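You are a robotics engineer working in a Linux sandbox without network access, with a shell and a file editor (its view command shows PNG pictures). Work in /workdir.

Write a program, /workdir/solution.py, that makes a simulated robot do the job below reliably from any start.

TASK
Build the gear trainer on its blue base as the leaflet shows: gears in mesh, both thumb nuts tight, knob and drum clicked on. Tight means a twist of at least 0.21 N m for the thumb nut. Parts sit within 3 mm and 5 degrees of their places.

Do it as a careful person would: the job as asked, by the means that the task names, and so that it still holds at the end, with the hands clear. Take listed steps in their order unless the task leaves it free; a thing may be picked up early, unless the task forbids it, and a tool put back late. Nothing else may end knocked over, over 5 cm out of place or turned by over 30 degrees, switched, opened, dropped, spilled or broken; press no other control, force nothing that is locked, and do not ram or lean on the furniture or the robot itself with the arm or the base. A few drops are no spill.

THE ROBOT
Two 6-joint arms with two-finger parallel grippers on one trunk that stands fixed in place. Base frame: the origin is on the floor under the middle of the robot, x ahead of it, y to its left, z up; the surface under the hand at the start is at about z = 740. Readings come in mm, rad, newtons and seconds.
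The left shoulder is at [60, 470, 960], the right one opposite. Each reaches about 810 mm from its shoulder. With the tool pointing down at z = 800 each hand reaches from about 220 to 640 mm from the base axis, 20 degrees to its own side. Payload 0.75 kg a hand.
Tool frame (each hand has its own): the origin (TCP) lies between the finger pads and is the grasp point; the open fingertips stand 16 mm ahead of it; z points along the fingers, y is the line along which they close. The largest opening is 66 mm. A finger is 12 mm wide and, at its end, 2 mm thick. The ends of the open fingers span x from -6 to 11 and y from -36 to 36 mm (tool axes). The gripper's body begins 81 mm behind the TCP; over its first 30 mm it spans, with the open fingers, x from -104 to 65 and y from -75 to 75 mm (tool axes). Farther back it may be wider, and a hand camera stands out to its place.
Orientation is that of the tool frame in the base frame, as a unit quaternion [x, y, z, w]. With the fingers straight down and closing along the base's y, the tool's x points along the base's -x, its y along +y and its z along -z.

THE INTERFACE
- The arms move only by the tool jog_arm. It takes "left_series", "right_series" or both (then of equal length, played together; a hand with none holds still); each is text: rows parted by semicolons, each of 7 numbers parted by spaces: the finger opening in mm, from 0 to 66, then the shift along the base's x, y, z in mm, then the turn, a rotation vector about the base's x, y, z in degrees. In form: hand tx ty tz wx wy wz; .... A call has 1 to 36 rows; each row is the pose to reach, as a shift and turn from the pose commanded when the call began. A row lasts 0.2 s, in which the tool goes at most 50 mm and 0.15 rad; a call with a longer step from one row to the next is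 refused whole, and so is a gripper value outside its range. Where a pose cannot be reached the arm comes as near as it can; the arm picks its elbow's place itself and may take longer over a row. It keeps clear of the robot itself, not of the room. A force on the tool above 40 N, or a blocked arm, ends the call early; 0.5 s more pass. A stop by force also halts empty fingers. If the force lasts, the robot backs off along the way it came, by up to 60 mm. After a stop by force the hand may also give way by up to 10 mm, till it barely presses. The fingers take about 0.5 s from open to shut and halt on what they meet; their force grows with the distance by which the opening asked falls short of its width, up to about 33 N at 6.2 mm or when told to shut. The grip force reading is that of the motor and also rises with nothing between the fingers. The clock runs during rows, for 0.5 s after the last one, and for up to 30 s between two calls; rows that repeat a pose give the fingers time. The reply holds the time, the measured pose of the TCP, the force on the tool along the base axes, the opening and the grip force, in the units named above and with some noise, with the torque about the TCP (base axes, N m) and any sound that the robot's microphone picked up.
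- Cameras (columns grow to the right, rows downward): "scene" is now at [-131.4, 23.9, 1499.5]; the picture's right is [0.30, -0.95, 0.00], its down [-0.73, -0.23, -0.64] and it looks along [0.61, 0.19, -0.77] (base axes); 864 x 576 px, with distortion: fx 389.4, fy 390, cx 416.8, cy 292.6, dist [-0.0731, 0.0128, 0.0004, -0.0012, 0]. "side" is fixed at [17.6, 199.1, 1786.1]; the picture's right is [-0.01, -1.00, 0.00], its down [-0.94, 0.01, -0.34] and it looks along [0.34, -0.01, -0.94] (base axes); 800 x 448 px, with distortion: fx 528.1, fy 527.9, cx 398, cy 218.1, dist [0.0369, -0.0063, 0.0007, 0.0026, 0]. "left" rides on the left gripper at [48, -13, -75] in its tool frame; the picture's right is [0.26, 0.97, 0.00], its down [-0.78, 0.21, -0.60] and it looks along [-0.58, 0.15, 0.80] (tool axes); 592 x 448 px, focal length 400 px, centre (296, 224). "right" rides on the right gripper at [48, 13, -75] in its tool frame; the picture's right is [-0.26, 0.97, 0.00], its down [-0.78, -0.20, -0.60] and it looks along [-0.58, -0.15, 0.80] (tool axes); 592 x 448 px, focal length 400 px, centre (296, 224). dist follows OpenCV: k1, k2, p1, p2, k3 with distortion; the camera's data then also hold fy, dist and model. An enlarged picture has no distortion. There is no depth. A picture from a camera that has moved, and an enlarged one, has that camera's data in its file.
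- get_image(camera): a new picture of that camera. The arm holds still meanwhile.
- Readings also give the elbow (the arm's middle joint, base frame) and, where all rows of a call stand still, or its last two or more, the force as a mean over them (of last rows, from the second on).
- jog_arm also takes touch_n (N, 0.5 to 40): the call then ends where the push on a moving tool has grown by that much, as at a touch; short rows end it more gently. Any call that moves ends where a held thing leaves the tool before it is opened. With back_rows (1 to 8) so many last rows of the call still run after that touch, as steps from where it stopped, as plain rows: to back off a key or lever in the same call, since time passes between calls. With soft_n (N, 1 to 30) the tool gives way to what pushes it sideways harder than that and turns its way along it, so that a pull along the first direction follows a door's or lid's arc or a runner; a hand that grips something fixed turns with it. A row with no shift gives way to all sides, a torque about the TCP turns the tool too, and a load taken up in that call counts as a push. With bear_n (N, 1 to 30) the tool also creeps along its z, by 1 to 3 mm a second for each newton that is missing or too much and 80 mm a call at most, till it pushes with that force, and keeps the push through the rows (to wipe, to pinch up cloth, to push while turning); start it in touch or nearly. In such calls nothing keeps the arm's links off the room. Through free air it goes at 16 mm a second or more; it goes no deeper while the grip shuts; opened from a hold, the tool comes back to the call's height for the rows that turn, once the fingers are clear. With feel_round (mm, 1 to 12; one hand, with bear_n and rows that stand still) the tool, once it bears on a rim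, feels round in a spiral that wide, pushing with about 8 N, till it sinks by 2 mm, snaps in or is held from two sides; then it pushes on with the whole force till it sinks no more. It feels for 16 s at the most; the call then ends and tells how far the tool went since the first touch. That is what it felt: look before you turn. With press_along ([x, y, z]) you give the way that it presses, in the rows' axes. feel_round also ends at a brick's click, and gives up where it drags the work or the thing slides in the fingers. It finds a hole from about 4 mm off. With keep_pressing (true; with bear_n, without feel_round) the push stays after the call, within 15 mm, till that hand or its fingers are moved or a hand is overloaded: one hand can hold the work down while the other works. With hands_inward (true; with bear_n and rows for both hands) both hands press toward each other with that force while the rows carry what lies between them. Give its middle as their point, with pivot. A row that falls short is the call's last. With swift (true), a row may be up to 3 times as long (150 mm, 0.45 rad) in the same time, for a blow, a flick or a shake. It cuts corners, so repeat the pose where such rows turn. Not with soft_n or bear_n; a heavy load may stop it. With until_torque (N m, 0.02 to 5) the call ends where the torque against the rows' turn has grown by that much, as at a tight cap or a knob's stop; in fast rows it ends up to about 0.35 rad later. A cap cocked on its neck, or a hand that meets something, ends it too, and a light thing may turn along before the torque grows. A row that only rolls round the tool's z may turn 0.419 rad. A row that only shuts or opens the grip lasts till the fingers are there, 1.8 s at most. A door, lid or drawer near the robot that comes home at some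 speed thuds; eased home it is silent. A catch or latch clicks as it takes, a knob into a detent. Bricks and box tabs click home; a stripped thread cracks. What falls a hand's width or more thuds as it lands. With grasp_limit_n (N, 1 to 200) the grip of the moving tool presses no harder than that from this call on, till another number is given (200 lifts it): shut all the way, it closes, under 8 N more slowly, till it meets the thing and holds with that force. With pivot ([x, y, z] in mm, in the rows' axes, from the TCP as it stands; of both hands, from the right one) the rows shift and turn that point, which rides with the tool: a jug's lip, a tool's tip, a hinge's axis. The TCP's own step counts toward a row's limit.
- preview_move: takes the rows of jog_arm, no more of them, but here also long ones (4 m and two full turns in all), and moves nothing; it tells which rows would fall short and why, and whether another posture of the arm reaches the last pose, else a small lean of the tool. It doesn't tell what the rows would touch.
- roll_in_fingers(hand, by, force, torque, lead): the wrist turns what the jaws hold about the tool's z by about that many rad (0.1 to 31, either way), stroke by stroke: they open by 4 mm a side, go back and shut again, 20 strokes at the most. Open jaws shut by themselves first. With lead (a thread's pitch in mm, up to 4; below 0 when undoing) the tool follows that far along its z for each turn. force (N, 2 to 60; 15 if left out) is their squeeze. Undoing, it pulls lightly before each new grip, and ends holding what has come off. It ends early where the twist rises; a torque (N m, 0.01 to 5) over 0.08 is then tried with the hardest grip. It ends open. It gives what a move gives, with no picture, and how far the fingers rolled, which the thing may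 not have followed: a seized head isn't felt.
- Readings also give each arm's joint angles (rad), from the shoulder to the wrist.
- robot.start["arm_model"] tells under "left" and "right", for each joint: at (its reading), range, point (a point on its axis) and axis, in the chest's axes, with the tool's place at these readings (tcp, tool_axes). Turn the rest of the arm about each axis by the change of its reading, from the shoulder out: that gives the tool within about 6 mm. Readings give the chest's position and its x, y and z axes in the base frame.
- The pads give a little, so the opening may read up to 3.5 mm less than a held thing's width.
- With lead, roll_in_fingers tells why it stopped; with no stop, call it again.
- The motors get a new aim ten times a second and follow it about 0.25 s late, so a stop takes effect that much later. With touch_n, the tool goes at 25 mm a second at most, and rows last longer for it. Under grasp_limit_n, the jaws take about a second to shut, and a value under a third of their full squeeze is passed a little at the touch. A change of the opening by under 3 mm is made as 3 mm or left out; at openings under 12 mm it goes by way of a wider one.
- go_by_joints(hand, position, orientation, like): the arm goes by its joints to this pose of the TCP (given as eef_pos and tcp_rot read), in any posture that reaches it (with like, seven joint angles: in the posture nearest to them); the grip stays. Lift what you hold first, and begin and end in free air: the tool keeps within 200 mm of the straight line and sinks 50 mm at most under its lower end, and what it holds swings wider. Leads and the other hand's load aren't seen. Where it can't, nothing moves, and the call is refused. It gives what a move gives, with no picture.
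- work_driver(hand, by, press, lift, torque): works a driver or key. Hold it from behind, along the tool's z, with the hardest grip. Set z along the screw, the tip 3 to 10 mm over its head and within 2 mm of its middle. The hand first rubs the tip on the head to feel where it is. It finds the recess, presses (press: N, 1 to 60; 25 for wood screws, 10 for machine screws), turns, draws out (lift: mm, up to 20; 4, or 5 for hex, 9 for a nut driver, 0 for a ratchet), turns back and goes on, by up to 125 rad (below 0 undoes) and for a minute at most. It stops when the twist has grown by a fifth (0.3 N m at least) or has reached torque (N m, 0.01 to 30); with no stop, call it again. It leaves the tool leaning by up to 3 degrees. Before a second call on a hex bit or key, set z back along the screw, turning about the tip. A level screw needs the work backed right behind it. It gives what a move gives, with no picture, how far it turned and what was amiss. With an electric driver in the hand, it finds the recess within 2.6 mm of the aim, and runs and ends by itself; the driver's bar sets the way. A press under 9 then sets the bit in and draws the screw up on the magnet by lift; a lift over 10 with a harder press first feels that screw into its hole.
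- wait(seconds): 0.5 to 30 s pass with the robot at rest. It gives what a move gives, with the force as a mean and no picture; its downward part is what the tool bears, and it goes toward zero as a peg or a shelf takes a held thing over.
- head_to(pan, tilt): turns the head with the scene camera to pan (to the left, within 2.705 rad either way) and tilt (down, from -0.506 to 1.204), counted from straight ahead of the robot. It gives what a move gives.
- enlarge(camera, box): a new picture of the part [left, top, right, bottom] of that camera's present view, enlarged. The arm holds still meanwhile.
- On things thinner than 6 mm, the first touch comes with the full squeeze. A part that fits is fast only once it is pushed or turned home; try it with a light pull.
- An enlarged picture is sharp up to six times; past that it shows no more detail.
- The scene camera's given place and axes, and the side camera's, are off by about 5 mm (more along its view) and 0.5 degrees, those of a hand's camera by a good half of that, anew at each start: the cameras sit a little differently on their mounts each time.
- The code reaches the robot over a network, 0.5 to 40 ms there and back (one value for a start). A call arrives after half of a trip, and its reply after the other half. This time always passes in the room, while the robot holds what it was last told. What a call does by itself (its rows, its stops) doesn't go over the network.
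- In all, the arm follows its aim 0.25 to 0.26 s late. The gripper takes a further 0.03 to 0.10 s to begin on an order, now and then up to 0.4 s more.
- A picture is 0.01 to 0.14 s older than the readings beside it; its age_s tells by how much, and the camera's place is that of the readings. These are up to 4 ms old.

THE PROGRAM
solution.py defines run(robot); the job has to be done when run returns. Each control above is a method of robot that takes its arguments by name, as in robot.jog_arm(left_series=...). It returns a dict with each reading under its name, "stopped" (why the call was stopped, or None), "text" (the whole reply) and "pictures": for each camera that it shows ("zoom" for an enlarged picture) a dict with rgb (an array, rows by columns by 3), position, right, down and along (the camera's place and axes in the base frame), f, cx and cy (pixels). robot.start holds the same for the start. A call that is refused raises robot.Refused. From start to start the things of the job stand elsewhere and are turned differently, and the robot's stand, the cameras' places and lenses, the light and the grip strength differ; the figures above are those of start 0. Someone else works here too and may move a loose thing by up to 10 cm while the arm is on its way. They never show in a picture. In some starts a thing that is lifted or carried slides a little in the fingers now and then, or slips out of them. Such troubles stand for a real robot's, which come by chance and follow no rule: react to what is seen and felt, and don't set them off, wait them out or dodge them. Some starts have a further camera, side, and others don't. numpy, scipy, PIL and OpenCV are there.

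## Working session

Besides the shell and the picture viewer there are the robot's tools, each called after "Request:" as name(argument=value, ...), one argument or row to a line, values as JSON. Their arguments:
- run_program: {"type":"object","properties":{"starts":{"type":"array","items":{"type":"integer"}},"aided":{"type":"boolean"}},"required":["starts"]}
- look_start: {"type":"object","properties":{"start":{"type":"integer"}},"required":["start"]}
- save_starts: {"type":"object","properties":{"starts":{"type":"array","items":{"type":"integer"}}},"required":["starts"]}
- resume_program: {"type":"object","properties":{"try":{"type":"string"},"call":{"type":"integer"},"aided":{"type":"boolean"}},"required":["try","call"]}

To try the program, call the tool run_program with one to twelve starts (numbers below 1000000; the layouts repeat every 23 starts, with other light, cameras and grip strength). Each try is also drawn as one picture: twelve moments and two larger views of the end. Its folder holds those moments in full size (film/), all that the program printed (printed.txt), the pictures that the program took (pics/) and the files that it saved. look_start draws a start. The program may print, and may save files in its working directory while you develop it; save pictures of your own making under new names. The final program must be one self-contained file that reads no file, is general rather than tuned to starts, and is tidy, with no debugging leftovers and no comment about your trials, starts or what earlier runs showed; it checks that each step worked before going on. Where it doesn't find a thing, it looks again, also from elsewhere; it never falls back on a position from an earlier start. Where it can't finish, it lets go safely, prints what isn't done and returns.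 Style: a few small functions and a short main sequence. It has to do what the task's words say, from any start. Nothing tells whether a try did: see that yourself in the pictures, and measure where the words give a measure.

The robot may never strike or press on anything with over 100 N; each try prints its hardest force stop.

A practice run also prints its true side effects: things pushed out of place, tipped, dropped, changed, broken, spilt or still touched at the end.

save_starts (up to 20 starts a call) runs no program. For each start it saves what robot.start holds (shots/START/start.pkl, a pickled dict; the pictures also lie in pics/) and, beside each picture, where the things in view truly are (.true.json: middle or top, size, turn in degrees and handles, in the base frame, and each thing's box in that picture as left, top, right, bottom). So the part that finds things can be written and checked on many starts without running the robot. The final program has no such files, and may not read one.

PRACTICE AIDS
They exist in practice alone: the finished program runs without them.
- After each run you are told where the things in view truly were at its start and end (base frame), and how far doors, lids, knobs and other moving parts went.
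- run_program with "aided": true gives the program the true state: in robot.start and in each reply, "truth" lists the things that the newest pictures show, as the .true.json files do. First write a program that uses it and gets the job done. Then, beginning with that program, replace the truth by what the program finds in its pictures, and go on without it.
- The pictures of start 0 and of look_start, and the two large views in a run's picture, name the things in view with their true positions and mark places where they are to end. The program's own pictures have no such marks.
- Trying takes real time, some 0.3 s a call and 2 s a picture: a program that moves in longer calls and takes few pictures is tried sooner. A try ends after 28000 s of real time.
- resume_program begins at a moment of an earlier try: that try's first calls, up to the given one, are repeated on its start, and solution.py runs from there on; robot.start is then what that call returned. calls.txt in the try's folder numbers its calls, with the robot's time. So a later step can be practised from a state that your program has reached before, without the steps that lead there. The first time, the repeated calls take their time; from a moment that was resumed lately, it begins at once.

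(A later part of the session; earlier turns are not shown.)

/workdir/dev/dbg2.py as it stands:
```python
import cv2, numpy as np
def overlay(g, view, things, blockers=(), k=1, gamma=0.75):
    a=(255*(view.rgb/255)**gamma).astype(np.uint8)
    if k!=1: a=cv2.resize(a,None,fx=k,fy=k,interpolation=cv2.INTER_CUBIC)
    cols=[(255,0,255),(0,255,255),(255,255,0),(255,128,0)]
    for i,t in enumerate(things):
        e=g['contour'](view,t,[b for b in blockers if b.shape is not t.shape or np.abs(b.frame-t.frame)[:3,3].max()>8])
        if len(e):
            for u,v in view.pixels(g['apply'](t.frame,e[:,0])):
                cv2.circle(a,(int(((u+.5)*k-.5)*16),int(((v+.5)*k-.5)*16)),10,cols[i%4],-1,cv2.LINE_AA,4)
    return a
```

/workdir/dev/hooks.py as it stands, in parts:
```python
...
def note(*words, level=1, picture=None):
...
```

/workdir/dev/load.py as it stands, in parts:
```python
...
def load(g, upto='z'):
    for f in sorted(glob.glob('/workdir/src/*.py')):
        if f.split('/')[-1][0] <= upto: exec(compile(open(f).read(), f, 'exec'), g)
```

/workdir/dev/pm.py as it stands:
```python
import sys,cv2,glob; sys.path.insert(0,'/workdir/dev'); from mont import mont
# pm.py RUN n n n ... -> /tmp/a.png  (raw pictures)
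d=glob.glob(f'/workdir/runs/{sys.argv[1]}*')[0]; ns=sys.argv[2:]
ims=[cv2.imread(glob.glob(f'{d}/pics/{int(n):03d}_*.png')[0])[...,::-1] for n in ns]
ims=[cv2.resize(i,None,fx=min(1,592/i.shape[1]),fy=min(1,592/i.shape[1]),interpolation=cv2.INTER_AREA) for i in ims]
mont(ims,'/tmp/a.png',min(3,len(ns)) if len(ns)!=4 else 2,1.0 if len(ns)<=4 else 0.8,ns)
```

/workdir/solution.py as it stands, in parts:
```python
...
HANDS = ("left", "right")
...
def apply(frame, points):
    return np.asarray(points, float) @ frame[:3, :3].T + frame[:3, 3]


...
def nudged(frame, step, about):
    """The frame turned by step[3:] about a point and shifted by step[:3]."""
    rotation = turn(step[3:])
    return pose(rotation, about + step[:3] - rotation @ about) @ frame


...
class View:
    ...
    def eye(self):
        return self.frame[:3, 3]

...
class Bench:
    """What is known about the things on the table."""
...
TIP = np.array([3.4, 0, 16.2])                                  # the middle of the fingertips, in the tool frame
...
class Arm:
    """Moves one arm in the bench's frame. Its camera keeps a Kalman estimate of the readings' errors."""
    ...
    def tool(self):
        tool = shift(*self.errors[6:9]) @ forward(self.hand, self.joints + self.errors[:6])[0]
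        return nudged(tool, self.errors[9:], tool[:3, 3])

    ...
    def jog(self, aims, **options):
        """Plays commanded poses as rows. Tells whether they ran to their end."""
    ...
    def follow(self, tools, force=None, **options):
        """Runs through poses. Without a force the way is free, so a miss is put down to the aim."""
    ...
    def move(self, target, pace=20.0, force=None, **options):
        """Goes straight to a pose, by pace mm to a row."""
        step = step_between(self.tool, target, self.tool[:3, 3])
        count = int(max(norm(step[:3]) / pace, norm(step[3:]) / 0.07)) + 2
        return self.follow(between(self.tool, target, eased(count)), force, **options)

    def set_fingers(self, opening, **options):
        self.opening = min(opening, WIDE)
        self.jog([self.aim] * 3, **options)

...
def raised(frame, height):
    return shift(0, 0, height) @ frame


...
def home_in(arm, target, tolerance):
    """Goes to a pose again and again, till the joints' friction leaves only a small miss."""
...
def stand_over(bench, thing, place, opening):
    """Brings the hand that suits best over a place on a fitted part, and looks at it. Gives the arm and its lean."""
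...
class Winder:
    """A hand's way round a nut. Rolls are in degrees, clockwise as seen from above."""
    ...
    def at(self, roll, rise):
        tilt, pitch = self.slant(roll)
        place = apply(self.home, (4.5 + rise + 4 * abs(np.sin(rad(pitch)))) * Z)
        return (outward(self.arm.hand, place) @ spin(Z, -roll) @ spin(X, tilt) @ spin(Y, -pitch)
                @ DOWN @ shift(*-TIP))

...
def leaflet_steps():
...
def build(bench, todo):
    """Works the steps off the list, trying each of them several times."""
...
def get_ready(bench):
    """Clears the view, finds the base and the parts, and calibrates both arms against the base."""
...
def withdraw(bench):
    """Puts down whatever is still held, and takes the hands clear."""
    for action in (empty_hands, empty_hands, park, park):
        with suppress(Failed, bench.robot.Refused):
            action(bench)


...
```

```bash
cd /workdir && cat src/d_bench.py | grep -v "#dev"; cat src/b_things.py
```

```text
# ---------------------------------------------------------------- the bench

SURE, LIKELY = 0.55, 0.35                       # scores of matches
WORKTOP = np.array([(-250, -520), (330, 440)])  # the trainer's part of the table, from its bolted base


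class Failed(Exception):
    """A step didn't work."""


def top_at(things, points):
    """The height of the highest thing over each of the points, or of the table."""
    heights = np.full(points.shape[:-1], TABLE)
    for thing in things:
        back = inv(thing.frame)
        for planes in thing.shape.solids:
            enters, leaves = pierce(planes, apply(back, points * (1, 1, 0) + 2000 * Z), -back[:3, 2])
            heights = np.where(enters < leaves, np.maximum(heights, 2000 - enters), heights)
    return heights


def lying(shape, tilt, heading, place):
    """A thing at rest on a level surface, with its heart over the given place on that surface."""
    frame = spin(Z, heading) @ spin(X, tilt)
    x, y, _ = apply(frame, shape.heart)
    return Thing(shape, shift(*place - np.array([x, y, apply(frame, shape.corners)[:, 2].min()])) @ frame, True)


def on_ray(view, thing, pixel):
    """The thing shifted level, so that its heart shows at the pixel."""
    return replace(thing, frame=shift(*view.at_height(pixel, thing.heart[2]) - thing.heart) @ thing.frame)


def settle(view, match, blockers, floor=None):
    """Makes a rough match exact: finds a gear's teeth, then fits the pose near to how it lies."""
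    height = match.thing.heart[2] if floor is None else floor
    thing = on_ray(view, replace(match.thing, frame=shift(0, 0, height - match.thing.heart[2]) @ match.thing.frame),
                   view.pixels(match.thing.heart))
    level = thing.tilt < 1 or thing.tilt > 179
    doubt = spread([6, 6, 1, 1, 1, 8] if level else [6, 6, 3, 8, 8, 10])
    if thing.shape in GEARS:
        thing = fit([view], thing, doubt, blockers, reaches=(6, 4)).thing if not level else thing
        thing = best(slide(view, turned, 2.5, blockers) for turned in lookalikes(thing)).thing
        return fit([view], thing, doubt, blockers)
    return best(fit([view], guess, doubt, blockers) for guess in lookalikes(thing))


def overlaps(thing, others):
    """Whether a thing would stand inside one of the others."""
    points = apply(thing.frame, (thing.shape.spots[:, 0] + thing.shape.heart) / 2)
    return any(norm(thing.heart - other.heart) < 15 or any(
        (np.c_[apply(inv(other.frame), points), np.ones(len(points))] @ planes.T < -1).all(1).any()
        for planes in other.shape.solids) for other in others)


def disc(width):
    return cv2.getStructuringElement(cv2.MORPH_ELLIPSE, [int(width) | 1] * 2)


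def outlines(mask):
    return cv2.findContours(mask, cv2.RETR_EXTERNAL, cv2.CHAIN_APPROX_NONE)[0]


def blobs(view, colour, known=()):
    """The middle, long axis and length (pixels) of each patch of a colour that isn't on a known thing."""
    scale = view.scale(view.at_height(view.size / 2, TABLE))
    mask = (view.colour(colour) > 0.4).astype(np.uint8)
    for thing in known:
        for piece in thing.shape.pieces:
            hull = cv2.convexHull(np.clip(view.pixels(apply(thing.frame, piece)), -9999, 9999).astype(np.int32))
            cv2.polylines(cv2.fillConvexPoly(mask, hull, 0), [hull], True, 0, int(2 * scale) + 1)
    mask = cv2.morphologyEx(cv2.morphologyEx(mask, cv2.MORPH_OPEN, disc(2.5 * scale)), cv2.MORPH_CLOSE, disc(3 * scale))
    mask = cv2.drawContours(mask, outlines(mask), -1, 1, -1)
    for outline in outlines(cv2.morphologyEx(mask, cv2.MORPH_OPEN, disc((13 if colour == "grey" else 7) * scale))):
        middle, sides, degrees = cv2.minAreaRect(outline)
        degrees += 90 * (sides[1] > sides[0])
        yield np.array(middle), np.array([np.cos(rad(degrees)), np.sin(rad(degrees))]), max(sides)


def recognise(view, shape, blob, floor, blockers, may_lean):
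    """How well, and in which pose, a shape that rests at the floor's height explains a patch of colour."""
    pixel, axis, length = blob
    ends = view.at_height([pixel, pixel + axis], floor)
    across = np.degrees(np.arctan2(*(ends[1] - ends[0])[1::-1])) + 90
    length, size = length / view.scale(ends[0]), np.ptp(shape.spots[:, 0], axis=0).max()
    span = 35 if shape is BRIDGE else max(12, (length - size) / 2)
    found = Match(None, 0.0)
    leans = [tilt for tilt in range(18, 180, 18) if may_lean and abs(np.subtract(shape.tilts, tilt)).min() > 8]
    tilts = (90, 72, 108) if floor < TABLE else (*shape.tilts, *leans * (shape is not BRIDGE))
    for tilt in tilts if 0.45 * size < length < size + 75 else ():
        headings = (across + np.arange(-6, 7, 2) if shape is BRIDGE else range(0, 360, 15) if tilt % 180
                    else range(0, 18, 6) if shape.period else [0])
        guesses = [on_ray(view, lying(shape, tilt, heading, floor * Z), pixel) for heading in headings]
        rough = ranked(slide(view, guess, span, blockers) for guess in guesses)
        match = best(with_colour(view, settle(view, match, blockers, guesses[0].heart[2]), blockers)
                     for match in rough[:2])
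        trust = (0.9 if tilt and shape not in GEARS else 1) * (0.9 if tilt in leans else 1)
        found = best([found, replace(match, score=match.score * trust)])
        if found.score > 0.6 and tilt:
            break
    return found


class Bench:
    """What is known about the things on the table."""

    def __init__(self, robot, arms):
        self.robot, self.arms, self.things = robot, arms, []
        self.ghosts = []            # things that a close look didn't bear out
        self.correction = np.eye(4)
        self.whole = self.table_colour = self.base = self.rack = None

    def find_fixtures(self):
        """Finds the base, turning the head if need be, and then the rack and the leaflet beside it."""
        for pan in (0.0, 0.5, -0.5, None):
            self.whole = self.robot.get_image(camera="scene")["pictures"]["scene"]
            self.table_colour = np.percentile(self.whole["rgb"][200:330, 330:530], 65, axis=(0, 1))
            if self.find_base():
                break
            if pan is None:
                raise Failed("the blue base isn't to be seen")
            self.robot.head_to(pan=pan, tilt=0.85)
        self.rack = self.find_fixture(RACK, (46, 285), (60, 60, 20), 40)
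        self.find_fixture(LEAFLET, (215, 30), (150, 330, 300), 110)

    def zoom(self, middle, half):
        """An enlarged scene picture that holds a box standing on the table."""
        corners = np.array(list(product((-1, 1), (-1, 1), (0, 1)))) * half + (*middle[:2], TABLE)
        view = View(self.whole, self.correction @ camera_frame(self.whole))
        flat = (view.pixels(corners) - view.centre) / view.f
        bend = self.whole.get("dist", [0])[0] * np.minimum((flat ** 2).sum(1, keepdims=True), 1.5)
        pixels = np.clip(flat * (1 + bend) * view.f + view.centre, 0, view.size).astype(int)
        picture = self.robot.enlarge(camera="scene", box=[*pixels.min(0).tolist(), *pixels.max(0).tolist()])
        picture = picture["pictures"]["zoom"]
        return View(picture, self.correction @ camera_frame(picture), self.table_colour)

    def bare_table(self, view):
        """The colour of the table round the base."""
        points = apply(self.base.frame, [(x, y, 0) for x in range(-120, 121, 15) for y in range(-180, 181, 15)])
        points = points[view.inside(view.pixels(points)) & ~hidden(view.eye, points, self.things, 8)]
        return np.median(sample(view.rgb, view.pixels(points)[None])[0], axis=0) + 6

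    def find_base(self):
        """Finds the base, and corrects the scene camera's pose by the base's size and levelness."""
        whole = View(self.whole, camera_frame(self.whole), self.table_colour)
        places = [whole.at_height(pixel, TABLE + PLATE) for pixel, _, length in blobs(whole, "blue") if length > 50]
        for place in sorted(places, key=lambda place: norm(place - (450, 0, TABLE)))[:4]:
            view = self.zoom(place, (70, 170, 90))
            rough = best(slide(view, lying(BASE, 0, heading, place - PLATE * Z), 25) for heading in range(-30, 31, 2))
            match = fit([view], rough.thing, spread([20, 20, 20, 0.5, 0.5, 5]), reaches=(8, 5, 3, 2, 1.5, 1.2))
            if match.score > 0.4:
                seen = match.thing.frame
                foot = view.at_height(view.pixels(seen[:3, 3]), TABLE)
                level = pose(turn_between(seen[:3, 2], Z) @ seen[:3, :3], foot)
                self.correction = level @ inv(seen)
                self.base, view.frame = Thing(BASE, level), self.correction @ view.frame
                self.things.append(self.base)
                self.table_colour = self.bare_table(view)
                break
        return self.base

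    def find_fixture(self, shape, near, half, span):
        place = apply(self.base.frame, (*near, 0))
        view = self.zoom(place + (half[0] - 60) * X, np.add(half, (40, 40, 0)))
        guesses = [Thing(shape, self.base.frame @ shift(*near, 0) @ spin(Z, heading)) for heading in range(-12, 13, 2)]
        rough = best(slide(view, guess, span, [self.base]) for guess in guesses)
        match = settle(view, rough, [self.base], guesses[0].heart[2])
        self.things.append(match.thing)
        return match.thing

    def recentre(self):
        """Takes out the level shift that the arms have found between the scene camera's frame and the robot's."""
        offset = np.mean([arm.errors[6:9] for arm in self.arms], axis=0) * (1, 1, 0)
        self.correction = shift(*-offset) @ self.correction
        for thing in self.things:
            thing.frame = shift(*-offset) @ thing.frame
        for arm in self.arms:
            arm.errors[6:9] -= offset

    def on_worktop(self, points, margin):
        flat = apply(inv(self.base.frame), points)[..., :2]
        return ((flat > WORKTOP[0] + margin) & (flat < WORKTOP[1] - margin)).all(-1)

    def besides(self, thing):
        return [other for other in self.things if other is not thing]

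    def loose(self, shape=None):
        return [thing for thing in self.things if thing.loose and shape in (None, thing.shape)]

    def fixed(self):
        return [thing for thing in self.things if not thing.loose]

    def missing(self, shape):
        return shape.count - sum(thing.shape is shape for thing in self.things)

    def survey(self):
        """Looks for the missing parts in the scene camera's pictures."""
        y = self.base.frame[1, 3]
        self.search([self.zoom((x, y + aside), (140, 165, 70)) for x in (340, 610) for aside in (-310, 0, 310)])

    def search(self, views, blockers=(), bars=(SURE, LIKELY)):
        """Adds the missing parts that the views show, the clearest first."""
        for least, colour in product(bars, ("brass", "red", "green", "black", "grey")):
            known = [thing for thing in self.things if not thing.shape.deck or (thing.shape, colour) == (RACK, "grey")]
            wanted = any(shape.colour == colour and self.missing(shape) for shape in PARTS)
            patches = [(view, blob) for view in views if wanted for blob in blobs(view, colour, [*known, *blockers])]
            matches = []
            for view, blob in sorted(patches, key=lambda patch: abs(patch[1][0] / patch[0].size - 0.5).max()):
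                matches += self.explain(view, blob, colour, [*self.things, *blockers], least < SURE)
                self.accept(matches, SURE)
            self.accept(matches, least)

    def explain(self, view, blob, colour, blockers, may_lean):
        """The matches of the missing parts with a patch of colour."""
        place = view.at_height(blob[0], TABLE)
        covers = [thing for thing in self.things if hidden(view.eye, place[None], [thing], 1)[0]]
        if not self.on_worktop(place, -50) or any(thing.shape.colour == colour for thing in covers):
            return []
        decks = [thing for thing in covers if thing.shape.deck]
        floors = [TABLE] + [TABLE + thing.shape.deck for thing in decks]
        shapes = [shape for shape in PARTS if shape.colour == colour and self.missing(shape)]
        ways = list(product(shapes, floors))
        if not self.on_worktop(place, 20):      # a gear may lie on its hub, with its wheel in the gap beside the table
            ways += [(shape, TABLE + 9 - shape.corners[:, 0].max()) for shape in shapes if shape in GEARS]
        matches = [(recognise(view, shape, blob, floor, blockers, may_lean), floor) for shape, floor in ways]
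        return [match for match, floor in matches if match.thing and top_at(decks, match.thing.heart) > floor - 1
                and self.on_worktop(match.thing.heart, -30 if match.thing.shape in GEARS else 2)]

    def accept(self, matches, least):
        for match in ranked(matches):
            if (match.score > least and self.missing(match.thing.shape)
                    and not overlaps(match.thing, self.things + self.ghosts * int(least < SURE))):
                self.things.append(match.thing)


# ---------------------------------------------------------------- the kit

PITCH, STUD = 48.0, 104.0       # from the middle of the base to the outer shafts and to the studs
PLATE = 18.0                    # the height of the base


def bolted_block(shape, x, y, z):
    shape.deck = z
    shape.box((-x, -y, 0), (x, y, z), 3.0).box((-12, y, 0), (12, y + 22, 5), 3.0)
    return shape.box((-12, -y - 22, 0), (12, -y, 5), 3.0)


def base_shape():
    shape = bolted_block(Shape("base", "blue"), 45, 125, PLATE)
    for y in (-PITCH, 0, PITCH):
        mark = np.array([(-4.15, -9.15, 0), (4.15, -9.15, 0), (4.15, 9.15, 0), (-4.15, 9.15, 0)])
        shape.hole((0, y, PLATE), 9.15, 0).outline(mark + (-37.8, y, PLATE), Z, 1.0)
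    for y in (-STUD, STUD):
        shape.turned([(4, PLATE, 0), (4, 85.3, 0.9), (0, 85.3, 0)], (0, y, 0), painted=False)
    return shape.paint(list(product((-22, 22), range(-120, 121, 20), [PLATE])), Z)


def rack_shape():
    shape = bolted_block(Shape("rack"), 70, 60, 22)
    for x, y in RACK_HOLES:
        shape.hole((x, y, 22), 6.5, 0)
    return shape


def leaflet_shape():
    face = np.array([(0, -211, 1), (0, 211, 1), (152, 211, 262), (152, -211, 262)], float)
    return Shape("leaflet").outline(face, unit(Z - 1.7 * X), 4.0).solid(np.r_[face, face[:2] + 304 * X])


def bridge_shape():
    holds = [(y, 5, 3, 36) for y in (0, -24, 24, -76, 76)]
    shape = Shape("bridge", "grey", period=180, holds=holds).box((-18, -120, 0), (18, 120, 10), 3.0)
    for y, radius in ((-STUD, 4.45), (-PITCH, 9.3), (0, 9.3), (PITCH, 9.3), (STUD, 4.45)):
        shape.hole((0, y, 10), radius, 0.65)
    return shape.paint(list(product((-13, 13), range(-110, 111, 20), [10])), Z)


def shaft_shape(name, colour, length, tilts, period):
    holds = [(0, length - 11, 8, 12), (0, 7, 5, 12)] + [(0, 42, 7, 20)] * (colour == "red")
    profile = [(0, 0, 0), (6, 0, 1.1), (6, 16, 0), (10, 16, 0.8), (10, 50.4, 0.8), (6, 50.4, 0), (6, length, 1.1),
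               (0, length, 0)]
    return Shape(name, colour, 1, tilts, period, holds).turned(profile, painted=False)


def flanged_shape(name, colour, count, bore, step, flange, height, bevel, tilts):
    profile = [(bore, 5, 0), (bore, 0, 1.1), (9, 0, 0.85), (9, step, 0), (flange, step, bevel), (flange, height, bevel),
               (bore, height, 1.1), (bore, height - 5, 0)]
    holds = [(0, (step + height) / 2, 2.7 if step > 5 else 5.5, 2 * flange), (0, height - 2, 3.5, 2 * flange),
             (0, 2, min(step - 2.5, 3.5), 18)]
    return Shape(name, colour, count, tilts, 0, holds).turned(profile)


def cap_shape(name, colour, radius):
    profile = [(6, 5, 0), (6, 0, 1), (radius, 0, 0.65), (radius, 14, 0.4), (radius - 0.4, 14, 0),
               (radius - 0.4, 16.3, 0.7), (0, 16.3, 0)]
    holds = [(0, z, reach, 2 * radius) for z, reach in ((9, 5.5), (14.3, 4.5), (2, 4.5))]
    shape = Shape(name, colour, 1, (0, 180, 90), 0, holds).turned(profile)
    return shape.rings(profile[:3]).rings(profile[:3])      # the bore alone tells which way is up, so it counts thrice


RACK_HOLES = ((45, 0), (-45, 38), (-45, -38))
BASE, RACK, LEAFLET, BRIDGE = base_shape(), rack_shape(), leaflet_shape(), bridge_shape()
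BUSH = flanged_shape("bush", "brass", 6, 6.2, 9, 13, 17, 0.75, (0, 180, 66, 90))
NUT = flanged_shape("thumb nut", "grey", 2, 4.5, 5, 13.5, 14, 0.3, (0, 180, 90))
WHITE = shaft_shape("white gear", "grey", 72, (0, 36, 126), 90).gear(20, 19, 28.6, 23.5).gear(12, 34, 43.8)
RED = shaft_shape("red gear", "red", 85, (0, 104, 76), 30).gear(12, 19, 28.6, 13)
GREEN = shaft_shape("green gear", "green", 85, (0, 52, 124), 18).gear(20, 34, 43.8, 19)
PILLAR = Shape("pillar", "black", 2, (0, 90), 0, [(0, 33, 8, 20)]).turned(
    [(4.4, 5, 0), (4.4, 0, 1.5), (10, 0, 0.45), (10, 43, 0.45), (4.4, 43, 1.5), (4.4, 38, 0)])
KNOB, DRUM = cap_shape("knob", "red", 20.7), cap_shape("drum", "green", 15.7)
GEARS = (WHITE, RED, GREEN)
PARTS = (BUSH, *GEARS, PILLAR, BRIDGE, NUT, KNOB, DRUM)
```

```bash
cd /workdir && sed -n 255,305p runs/053_start227/calls.txt | tr '\n' ';'; echo; ls runs/053_start227/pics | grep png | awk -F_ '$1+0>270 && $1+0<330' | tr '\n' ' '
```

```text
255 555.6 s jog_arm;256 557.3 s jog_arm;257 559.1 s jog_arm;258 560.8 s jog_arm;259 561.9 s jog_arm;260 563.3 s jog_arm;261 565.0 s jog_arm;262 565.0 s get_image;263 574.5 s jog_arm;264 577.5 s jog_arm;265 582.6 s jog_arm;266 587.1 s jog_arm;267 587.1 s get_image;268 590.4 s jog_arm;269 590.5 s get_image;270 591.9 s jog_arm;271 593.3 s jog_arm;272 594.6 s jog_arm;273 599.3 s jog_arm;274 599.3 s get_image;275 600.8 s jog_arm;276 600.8 s get_image;277 602.4 s jog_arm;278 603.5 s jog_arm;279 604.6 s jog_arm;280 605.8 s jog_arm;281 607.3 s jog_arm;282 609.0 s jog_arm;283 611.0 s jog_arm;284 612.1 s jog_arm;285 613.4 s jog_arm;286 615.1 s jog_arm;287 615.2 s get_image;288 633.6 s jog_arm;289 637.2 s jog_arm;290 637.2 s get_image;291 640.5 s jog_arm;292 640.6 s get_image;293 642.0 s jog_arm;294 643.5 s jog_arm;295 644.7 s jog_arm;296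 646.5 s jog_arm;297 649.3 s jog_arm;298 653.4 s jog_arm;299 653.4 s get_image;300 662.4 s jog_arm;301 664.9 s jog_arm;302 665.0 s enlarge;303 665.0 s enlarge;304 665.1 s enlarge;305 665.1 s enlarge;
275_right.png 277_right.png 283_right.png 285_right.png 298_right.png 303_left.png 306_left.png 311_left.png 313_left.png 324_left.png 328_left.png 
```

```bash
cd /workdir && ls runs/053_start227/pics | grep png | awk -F_ '$1+0>300 && $1+0<380' | tr '\n' ' '; python - <<'E'
import json,glob
for n in (303,306,311,313,324,328):
    f=glob.glob(f'/workdir/runs/053_start227/pics/{n:03d}_*.json')[0]; d=json.load(open(f)); print(n,{k:d[k] for k in d if k in('position','along','time','age_s')})
E
```

```text
303_left.png 306_left.png 311_left.png 313_left.png 324_left.png 328_left.png 330_left.png 337_left.png 340_zoom.png 341_zoom.png 342_zoom.png 343_zoom.png 344_zoom.png 345_zoom.png 349_left.png 354_right.png 359_left.png 361_left.png 364_left.png 366_left.png 368_left.png 370_left.png 374_right.png 376_right.png 378_right.png 303 {'position': [367.8, -3.9, 923.3], 'along': [-0.1438, 0.1058, -0.9839], 'age_s': 0.086}
306 {'position': [366.3, -47.9, 862.9], 'along': [-0.1445, 0.121, -0.982], 'age_s': 0.091}
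311 {'position': [510.6, 15.7, 949.3], 'along': [-0.1483, 0.113, -0.9825], 'age_s': 0.089}
313 {'position': [510.3, 12.3, 938.6], 'along': [-0.1453, 0.1139, -0.9829], 'age_s': 0.1}
324 {'position': [511.0, 13.1, 933.8], 'along': [-0.133, 0.0955, -0.9865], 'age_s': 0.088}
328 {'position': [331.9, 158.2, 937.1], 'along': [0.2201, -0.0315, -0.975], 'age_s': 0.105}
```

```bash
cd /workdir && python dev/pm.py 053_start227 328 330 337 340 341 342 343 344 345
```

```text
(no output)
```

View /tmp/a.png

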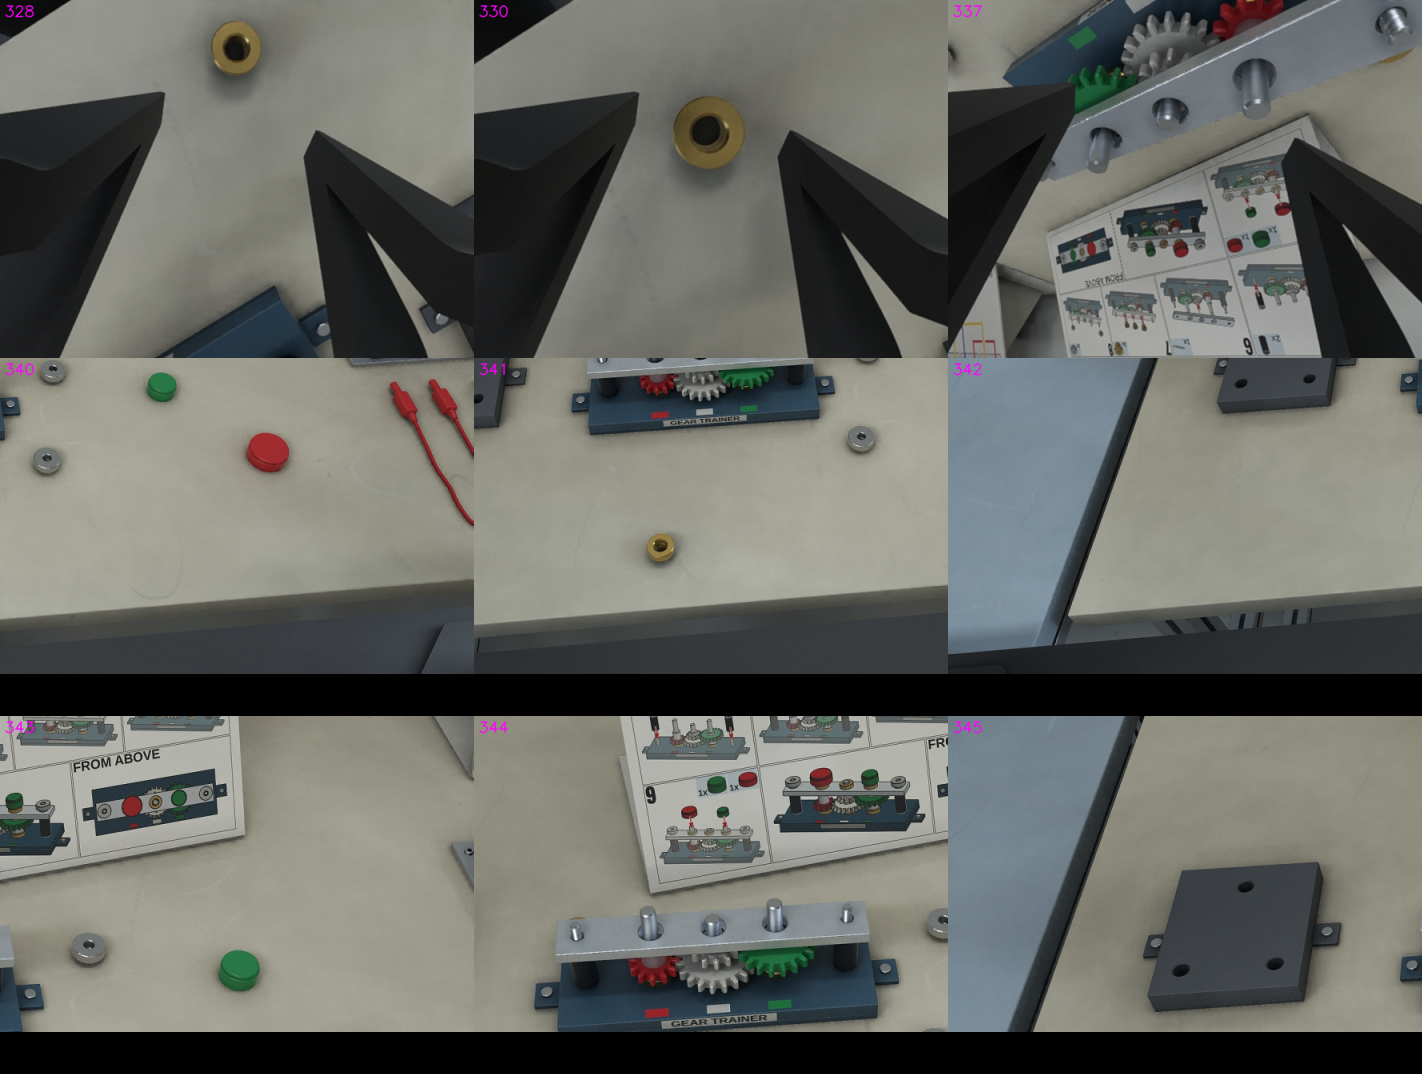

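```bash
cd /workdir && grep -l "slipped out" runs/*/log.txt | wc -l; for f in $(grep -l "slipped out" runs/04[3-9]*/log.txt runs/05*/log.txt); do echo "== $f"; grep -v -E "sight| move |load|sink|turn|CHECKPOINT" $f | grep -B3 -A3 "slipped out" | cut -c1-200 | grep -E "LEG|TEXT|slipped|DONE|NOT HOME"; done | head -150; cat dev/hooks.py
```

```text
42
== runs/043_start44/log.txt
c33 t72 LEG bush 0 [608.1 172.5 750.9] tilt 0.21 left 2.18 last lean -20.17 slack 18
c44 t99 TEXT stopped in row 7 (left hand): the held thing left the tool; the commanded pose is now the measured one
c44 t99 TROUBLE the bush slipped out of the fingers
c54 t115 LEG bush 0 [416.1 300.9 750.9] tilt 0.14 left 2.30 last lean 24.89 slack 18
c83 t177 DONE bush 0.19 -2.90 0.10
c481 t1008 LEG thumb nut 104.00 [ 351.6 -263.1  746.6] tilt 0.03 right 7.38 last lean 45.01 slack 18
c490 t1026 TEXT stopped in row 8 (right hand): the held thing left the tool; the commanded pose is now the measured one
c490 t1026 TROUBLE the thumb nut slipped out of the fingers
c503 t1048 LEG thumb nut 104.00 [ 320.9 -179.   746.6] tilt 0.06 left 5.40 last lean 39.96 slack 18
c524 t1086 DONE thumb nut 0.11 0.72 0.04
== runs/043_start64/log.txt
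c174 t345 LEG green gear -48.00 [543.5 235.2 778.9] tilt 0.46 left 16.66 [443.6  31.3 744.7] lean -14.86 slack 18
c185 t372 TEXT stopped in row 6 (left hand): the held thing left the tool; the commanded pose is now the measured one
c185 t372 TROUBLE the green gear slipped out of the fingers
c198 t395 LEG green gear -48.00 [543.8 234.5 778.9] tilt 0.53 left 16.66 [443.6  31.3 744.7] lean -14.84 slack 18
c216 t430 LEG green gear -48.00 [412.9  31.3 768.7] tilt 52.00 right 1.89 last lean 37.00 slack 18
== runs/046_start49/log.txt
c315 t651 LEG bush 0 [232.5  48.2 750.9] tilt 0.09 left 0.43 last lean -4.91 slack 18
c326 t683 TEXT stopped in row 6 (left hand): the held thing left the tool; the commanded pose is now the measured one
c326 t683 TROUBLE the bush slipped out of the fingers
== runs/046_start54/log.txt
c157 t322 TEXT stopped in row 7 (left hand): the held thing left the tool; the commanded pose is now the measured one
c157 t322 TROUBLE the red gear slipped out of the fingers
c167 t335 LEG red gear 48.00 [572.5 117.6 761.4] tilt 104.56 left 30.09 [382.3 348.4 766.4] lean 15.44 slack 18
c187 t378 LEG red gear 48.00 [382.3 371.5 760.6] tilt 104.00 left 9.87 last lean -39.00 slack 18
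c531 t1058 LEG thumb nut -104.00 [617.5 -37.8 746.6] tilt 0.12 right 7.59 last lean 45.03 slack 18
c543 t1088 TEXT stopped in row 7 (right hand): the held thing left the tool; the commanded pose is now the measured one
c543 t1088 TROUBLE the thumb nut slipped out of the fingers
c555 t1111 LEG thumb nut -104.00 [579.1 -19.5 747.4] tilt 179.95 right 26.77 [334.9 -74.1 753.5] lean -45.00 slack 18
c575 t1158 LEG thumb nut -104.00 [339.6 -78.7 753.5] tilt 90.00 right 7.21 last lean -40.00 slack 18
== runs/051_start197/log.txt
c381 t811 LEG thumb nut 104.00 [342.7 -77.  746.7] tilt 0.05 left 0.86 last lean -15.03 slack 18
c391 t835 TEXT stopped in row 9 (left hand): the held thing left the tool; the commanded pose is now the measured one
c391 t835 TROUBLE the thumb nut slipped out of the fingers
c401 t851 LEG thumb nut 104.00 [406.8 -37.9 746.6] tilt 0.04 left 0.84 last lean -15.04 slack 18
c420 t887 DONE thumb nut 0.33 0.96 0.52
== runs/051_start201/log.txt
c56 t123 LEG bush 48.00 [309.1  61.8 750.9] tilt 0.13 left 0.53 last lean -10.00 slack 18
c64 t144 TEXT stopped in row 7 (left hand): the held thing left the tool; the commanded pose is now the measured one
c64 t144 TROUBLE the bush slipped out of the fingers
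c74 t160 LEG bush 48.00 [430.9 286.9 750.9] tilt 0.15 left 0.72 last lean -9.94 slack 18
c98 t212 DONE bush 0.17 0.91 0.12
c125 t264 LEG white gear 0 [434.6 396.8 770.1] tilt 0.13 left 1.87 last lean -14.89 slack 18
c135 t293 TEXT stopped in row 5 (left hand): the held thing left the tool; the commanded pose is now the measured one
c135 t293 TROUBLE the white gear slipped out of the fingers
c146 t313 LEG white gear 0 [435.2 396.1 769.5] tilt 0.10 left 1.83 last lean -14.90 slack 18
c170 t367 DONE white gear 0.40 0.71 0.31
c395 t804 LEG bush -48.00 [298.4  59.  752.2] tilt 64.28 right 3.94 last lean -24.28 slack 18
c406 t833 TEXT stopped in row 7 (right hand): the held thing left the tool; the commanded pose is now the measured one
c406 t833 TROUBLE the bush slipped out of the fingers
c416 t850 LEG bush -48.00 [317.7  69.6 752.6] tilt 65.51 left 4.04 last lean 35.51 slack 18
c439 t895 DONE bush 0.07 0.90 0.19
== runs/051_start204/log.txt
c108 t254 TEXT stopped in row 7 (right hand): the held thing left the tool; the commanded pose is now the measured one
c108 t254 TROUBLE the bush slipped out of the fingers
c116 t263 LEG white gear 0 [578.6 198.  766.7] tilt 35.99 left 3.68 last lean -5.88 slack 18
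c138 t316 DONE white gear 0.34 0.19 0.28
== runs/051_start207/log.txt
c288 t552 LEG bush -48.00 [708.4 481.8 750.9] tilt 0.21 left 2.72 last lean 25.12 slack 18
c298 t576 TEXT stopped in row 8 (left hand): the held thing left the tool; the commanded pose is now the measured one
c298 t576 TROUBLE the bush slipped out of the fingers
c310 t598 LEG bush -48.00 [722.3 543.6 746.1] tilt 179.88 left 26.72 [290.1 484.6 753. ] lean -45.08 slack 18
c330 t664 LEG bush -48.00 [290.1 473.7 753. ] tilt 90.00 left 7.87 last lean 45.00 slack 18
c339 t683 TEXT stopped in row 6 (left hand): the held thing left the tool; the commanded pose is now the measured one
c339 t683 TROUBLE the bush slipped out of the fingers
c350 t700 LEG bush -48.00 [278.9 438.  750.8] tilt 0.04 left 0.37 last lean 10.03 slack 18
c352 t710 LEG bush -48.00 [284.2 442.6 746. ] tilt 179.96 left 26.84 [324.1 -66.3 753. ] lean 45.02 slack 18
== runs/052_start214/log.txt
c102 t212 LEG white gear 0 [370.6 160.7 769.5] tilt 0.25 left 2.27 last lean 24.83 slack 18
c113 t242 TEXT stopped in row 7 (left hand): the held thing left the tool; the commanded pose is now the measured one
c113 t242 TROUBLE the white gear slipped out of the fingers
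c127 t300 LEG white gear 0 [471.7  89.9 784.3] tilt 36.64 left 2.20 last lean -11.91 slack 18
== runs/052_start225/log.txt
c144 t341 LEG red gear 48.00 [628.1 -49.5 763.8] tilt 0.32 right 5.65 last lean 39.86 slack 18
c155 t368 TEXT stopped in row 14 (right hand): the held thing left the tool; the commanded pose is now the measured one
c155 t368 TROUBLE the red gear slipped out of the fingers
c158 t377 NOT HOME red gear 25.10 9.30 0.29
c158 t377 LEG red gear 48.00 [577.1 -81.4 783.1] tilt 0.29 right 2.65 last lean -19.80 slack 18
c309 t678 LEG bush 0 [383.7 147.2 750.9] tilt 0.17 right 5.24 last lean 40.09 slack 18
c317 t715 TEXT stopped in row 20 (right hand): the held thing left the tool; the commanded pose is now the measured one
c317 t715 TROUBLE the bush slipped out of the fingers
c328 t734 LEG bush 0 [484.1 144.7 750.9] tilt 0.22 left 10.56 [360.9  40.5 740. ] lean -0.22 slack 18
c345 t793 LEG bush 0 [360.9  40.5 750.9] tilt 0.00 right 0.56 last lean -15.00 slack 18
# appended to practice builds only
import sys, time, pickle, traceback, os
sys.path.insert(0, '/workdir/dev')
from dbg2 import overlay
np.set_printoptions(linewidth=400, suppress=True, precision=1)
_S = dict(n=0, t=0.0, pic=0, t0=time.time(), c0=time.process_time())
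def note(*words, level=1, picture=None):
    tail = ''
    if picture is not None:
        _S['pic'] += 1
        view, things, blockers = picture
        cv2.imwrite(f"ov{_S['pic']:03d}.jpg", overlay(globals(), view, things, blockers)[..., ::-1], [1, 88]); tail = f" [ov{_S['pic']:03d} n{_S['n']}]"
        with open('views.pkl', 'ab') as f: pickle.dump((_S['pic'], _S['n'], view.frame, view.f, view.centre, [(t.shape.name, t.frame) for t in things], [(t.shape.name, t.frame) for t in blockers]), f)
    with open('log.txt', 'a') as f:
        f.write(f"{'  ' * (level - 1)}c{_S['n']} t{_S['t']:.0f} " + ' '.join(f'{w:.2f}' if isinstance(w, (float, np.floating)) or getattr(w, 'shape', 1) == () else str(w) for w in words) + tail + '\n')
def record(*row):
    with open('moves.pkl', 'ab') as f: pickle.dump(row, f)
_SHAPES = {s.name: s for s in (*PARTS, BASE, RACK, LEAFLET)}
def _flat(t): return t and (t.shape.name, t.frame, t.loose)
def _full(t): return t and Thing(_SHAPES[t[0]], t[1], t[2])
def checkpoint(bench, todo):
    arms = [{**{k: v for k, v in vars(a).items() if k not in ('robot', 'reply')}, 'load': _flat(a.load)} for a in bench.arms]
    rest = {k: v for k, v in vars(bench).items() if k not in ('robot', 'arms', 'things', 'base', 'rack', 'ghosts', 'done')}
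    pickle.dump((arms, rest, [_flat(t) for t in bench.things], len(todo), _S['t']), open(f"ck{_S['n']:04d}.pkl", 'wb'))
    note('CHECKPOINT', 16 - len(todo), 'cpu', time.process_time() - _S['c0'])
def restore(robot, path):
    arms, rest, things, left, _ = pickle.load(open(path, 'rb'))
    bench = object.__new__(Bench); bench.ghosts = []; vars(bench).update(rest, robot=robot, things=[_full(t) for t in things], arms=[])
    bench.base, bench.rack = bench.things[:2]
    for state in arms:
        arm = object.__new__(Arm); arm.snaps = []; arm.misses = []; vars(arm).update(state, robot=robot, reply=robot.start, load=_full(state['load'])); bench.arms.append(arm)
    bench.recentre()
    steps = leaflet_steps(); bench.done = steps[:16 - left]
    for step in bench.done: step.fitted = nearest(bench.fixed()[3:], step.part(bench).heart)
    return bench, steps[16 - left:]
_USUAL = ('left_', 'right_', 'chest', 'head', 'time', 'left joints', 'right joints', 'stops so far')
class Counting:
    def __init__(self, robot):
        self._robot, self.start, self.Refused = robot, robot.start, robot.Refused
    def __getattr__(self, name):
        def call(**kw):
            r = getattr(self._robot, name)(**kw)
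            _S['n'] += 1; _S['t'] = r.get('time', _S['t'])
            for line in r.get('text', '').splitlines() if name not in ('get_image', 'enlarge') else ():
                if line.strip() and not line.startswith(_USUAL): note('TEXT', line[:300])
            return r
        return call
_run = run
def run(robot):
    try: _run(Counting(robot))
    except Exception: note('CRASH', traceback.format_exc()); print('CRASH')
    note('END real', time.time() - _S['t0'], 'cpu', time.process_time() - _S['c0'])

def resume(path, steps=16):
    def go(robot):
        bench, todo = restore(robot, path)
        try: build(bench, todo[:steps] if steps < 0 else todo)
        except Failed as e: print('GAVE UP', e)
        park(bench)
        bench.zoom(bench.base.heart, (70, 150, 110))
    return go
if 'RESUME' in globals(): _run = resume(RESUME)
```

```bash
cd /workdir && ls -lt exp dev | head -70; grep -l "roll_in_fingers" exp/* dev/* old/*.py 2>/dev/null
```

```text
exp:
total 36
-rw-r--r-- 1 agent agent  971 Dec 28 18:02 midway.py
-rw-r--r-- 1 agent agent  863 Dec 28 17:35 against.py
-rw-r--r-- 1 agent agent 1631 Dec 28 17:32 against2.py
-rw-r--r-- 1 agent agent  534 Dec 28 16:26 watch.py
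-rw-r--r-- 1 agent agent 1344 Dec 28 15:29 deck.py
-rw-r--r-- 1 agent agent 2215 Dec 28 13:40 lean_twist.py
-rw-r--r-- 1 agent agent  758 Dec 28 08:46 chaos.py
-rw-r--r-- 1 agent agent 1185 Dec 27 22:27 e2.py
-rw-r--r-- 1 agent agent 2955 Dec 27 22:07 e1.py

dev:
total 176
-rw-r--r-- 1 agent agent  486 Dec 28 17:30 pm.py
-rw-r--r-- 1 agent agent 3606 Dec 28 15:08 hooks.py
-rw-r--r-- 1 agent agent  954 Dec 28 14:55 layouts.py
-rw-r--r-- 1 agent agent  599 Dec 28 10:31 ck.py
-rw-r--r-- 1 agent agent  879 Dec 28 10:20 reach.py
-rw-r--r-- 1 agent agent 1191 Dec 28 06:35 parts.py
-rw-r--r-- 1 agent agent 2280 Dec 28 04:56 colours2.py
-rw-r--r-- 1 agent agent 1958 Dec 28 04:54 colours.py
-rw-r--r-- 1 agent agent  970 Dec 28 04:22 tau.py
-rw-r--r-- 1 agent agent 1846 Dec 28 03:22 fallen.py
-rw-r--r-- 1 agent agent 1438 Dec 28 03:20 mount.py
-rw-r--r-- 1 agent agent 1099 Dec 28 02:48 calib.py
-rw-r--r-- 1 agent agent 2018 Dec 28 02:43 replay.py
-rw-r--r-- 1 agent agent  339 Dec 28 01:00 ed.py
-rw-r--r-- 1 agent agent 1434 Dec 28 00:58 views.py
-rw-r--r-- 1 agent agent 1029 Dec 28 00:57 scores.py
-rw-r--r-- 1 agent agent  673 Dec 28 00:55 nut.py
-rwxr-xr-x 1 agent agent  278 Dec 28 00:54 tr.sh
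-rwxr-xr-x 1 agent agent  459 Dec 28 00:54 lg.sh
-rw-r--r-- 1 agent agent 1924 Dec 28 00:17 offline.py
-rwxr-xr-x 1 agent agent  245 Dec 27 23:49 res.sh
-rw-r--r-- 1 agent agent  860 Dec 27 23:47 loads.py
-rw-r--r-- 1 agent agent 1573 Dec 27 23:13 planoff.py
-rw-r--r-- 1 agent agent 1796 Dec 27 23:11 why.py
-rw-r--r-- 1 agent agent 1474 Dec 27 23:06 sagfit.py
-rw-r--r-- 1 agent agent  203 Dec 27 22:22 moves.py
-rw-r--r-- 1 agent agent  333 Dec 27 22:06 ov.py
drwxr-xr-x 2 agent agent 4096 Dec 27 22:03 __pycache__
-rw-r--r-- 1 agent agent  515 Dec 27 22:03 build.py
-rw-r--r-- 1 agent agent 4161 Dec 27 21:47 cal5.py
-rw-r--r-- 1 agent agent 1611 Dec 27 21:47 calib2.py
-rw-r--r-- 1 agent agent  624 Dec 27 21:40 dbg2.py
-rw-r--r-- 1 agent agent  185 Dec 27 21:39 load.py
-rw-r--r-- 1 agent agent 4304 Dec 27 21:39 cal2.py
-rw-r--r-- 1 agent agent  192 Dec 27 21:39 load0.py
-rw-r--r-- 1 agent agent 2907 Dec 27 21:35 cal4.py
-rw-r--r-- 1 agent agent 4117 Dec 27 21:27 cal3.py
-rw-r--r-- 1 agent agent  590 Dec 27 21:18 dbg.py
-rw-r--r-- 1 agent agent  443 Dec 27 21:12 cam.py
-rw-r--r-- 1 agent agent  639 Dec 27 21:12 mont.py
-rw-r--r-- 1 agent agent 2751 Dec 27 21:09 kin.py
exp/e1.py
```

```bash
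cd /workdir && grep -h "FAST" runs/05[12]*/log.txt | cut -c1-200 | sed 's/counted.*//' | sed 's/ 0\. //g; s/  */ /g' | head -60
```

```text
c454 t1027 FAST True [ 30. 36.9] 
c575 t1343 FAST True [ 27.4 37.2] 
c531 t1163 FAST True [ 30.1 32.9] 
c636 t1455 FAST True [41.] 
c629 t1402 FAST True [ 25. 27.1 35.9 37.9] 
c789 t1755 FAST True [ 21.1 36.2] 
c448 t1006 FAST True [38.] 
c535 t1268 FAST True [ 43.2] 
c492 t1152 FAST True [ 24.1 31.9 35. ] 
c609 t1446 FAST True [ 29. 40.1] 
c558 t1216 FAST True [ 29.9 44.9] 
c682 t1516 FAST True [ 38.9] 
c614 t1393 FAST True [ 16.7 17.2 36.9] 
c699 t1660 FAST True [ 48.1] 
c462 t969 FAST True [ 23.5 23. 24.1 42. ] 
c570 t1267 FAST True [ 32.8 37. ] 
c511 t1191 FAST True [ 23.9 34. 34. ] 
c643 t1519 FAST True [33. 16. 19. 33.] 
c528 t1138 FAST True [ 35.4 42. ] 
c659 t1457 FAST True [33. 39.] 
c540 t1127 FAST True [ 29. 27.9 38.1] 
c673 t1450 FAST True [ 25.2 36. ] 
c548 t1222 FAST True [ 33.3 36.9] 
c671 t1559 FAST True [ 31. 41.3] 
c493 t1036 FAST True [ 33.2 27. 35. ] 
c662 t1422 FAST True [ 15.2 16.9 35. 36.1] 
c512 t1126 FAST True [ 13. 61.2] 
c630 t1436 FAST True [ 29.2 36.9] 
c445 t950 FAST True [ 43.2] 
c541 t1228 FAST True [ 51.7] 
c516 t1182 FAST True [ 46.1] 
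c619 t1467 FAST True [ 39.1] 
c487 t1055 FAST True [ 20.1 38. ] 
c605 t1368 FAST True [ 48.9] 
c479 t1062 FAST True [ 28. 31. 32.8] 
c573 t1336 FAST True [46.] 
c522 t1184 FAST True [ 39.2] 
c636 t1481 FAST True [ 36.1] 
c464 t991 FAST True [ 30.7 40.3] 
c573 t1285 FAST True [ 43.9] 
c506 t1109 FAST True [ 27.8 37.1] 
c600 t1382 FAST True [47.] 
c471 t1084 FAST True [ 38.9] 
c566 t1362 FAST True [ 30.9 40.1] 
c496 t1082 FAST True [ 30.2 38. ] 
c576 t1337 FAST True [46.] 
c682 t1567 FAST True [ 28.8 28.2 15. 14.6 27.1] 
c767 t1841 FAST True [ 48.2] 
```

```bash
cd /workdir && cat dev/build.py && cat > exp/undo.py <<'E'

def undo_test(bench, step):
    nut = step.fitted
    arm, lean = stand_over(bench, nut, apply(nut.frame, 4.5 * Z), 42)
    winder = Winder(arm, lean, nut.frame)
    arm.follow([winder.at(roll, 5) for roll in np.linspace(winder.roll, 10, 5)])
    home_in(arm, winder.at(10, 0), 1.6)
    arm.set_fingers(0)
    curve = [(winder.roll, winder.twist)]
    for k in range(45):
        about = nudged(np.eye(4), np.r_[0, 0, 0, rad(0.7 if k < 25 else 1.5) * arm.tool[2, :3]], TIP * Z)
        arm.jog([arm.aim @ about] * 3)
        curve.append((winder.roll, winder.twist))
    arm.set_fingers(42)
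    arm.move(raised(arm.tool, 20), 8)
    curve = np.array(curve)
    note('UNDO', step.y, arm.hand, 'lean', lean, 'peak', -curve[:, 1].min() * 100, 'free', -curve[-6:, 1].mean() * 100)
    note('UNDO roll', curve[:, 0]); note('UNDO twist', (-curve[:, 1] * 100).round().astype(int))

def run(robot):
    bench, todo = Bench(robot, [Arm(robot, hand) for hand in HANDS]), leaflet_steps()
    steps = list(todo)
    try:
        get_ready(bench)
        build(bench, todo)
        for step in steps[12:14]:
            undo_test(bench, step)
    except (Failed, robot.Refused) as trouble:
        print(f"Not finished, as {trouble}.")
    withdraw(bench)
E
python dev/build.py exp/undo.py && tail -5 solution.py
```

```text
import sys, glob, re
# usage: build.py [final | experiment.py]
arg = sys.argv[1] if len(sys.argv) > 1 else None
s = ''.join(open(f).read() for f in sorted(glob.glob('/workdir/src/*.py')))
if arg == 'final':
    s = ''.join(l for l in s.splitlines(True) if not l.rstrip().endswith('#dev')).rstrip() + '\n'
else:
    s += (open(arg).read() if arg else '') + '\n' + open('/workdir/dev/hooks.py').read()
open('/workdir/solution.py', 'w').write(s); compile(s, 'solution.py', 'exec'); print(len(s.splitlines()), 'lines')
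2084 lines
        except Failed as e: print('GAVE UP', e)
        park(bench)
        bench.zoom(bench.base.heart, (70, 150, 110))
    return go
if 'RESUME' in globals(): _run = resume(RESUME)
```

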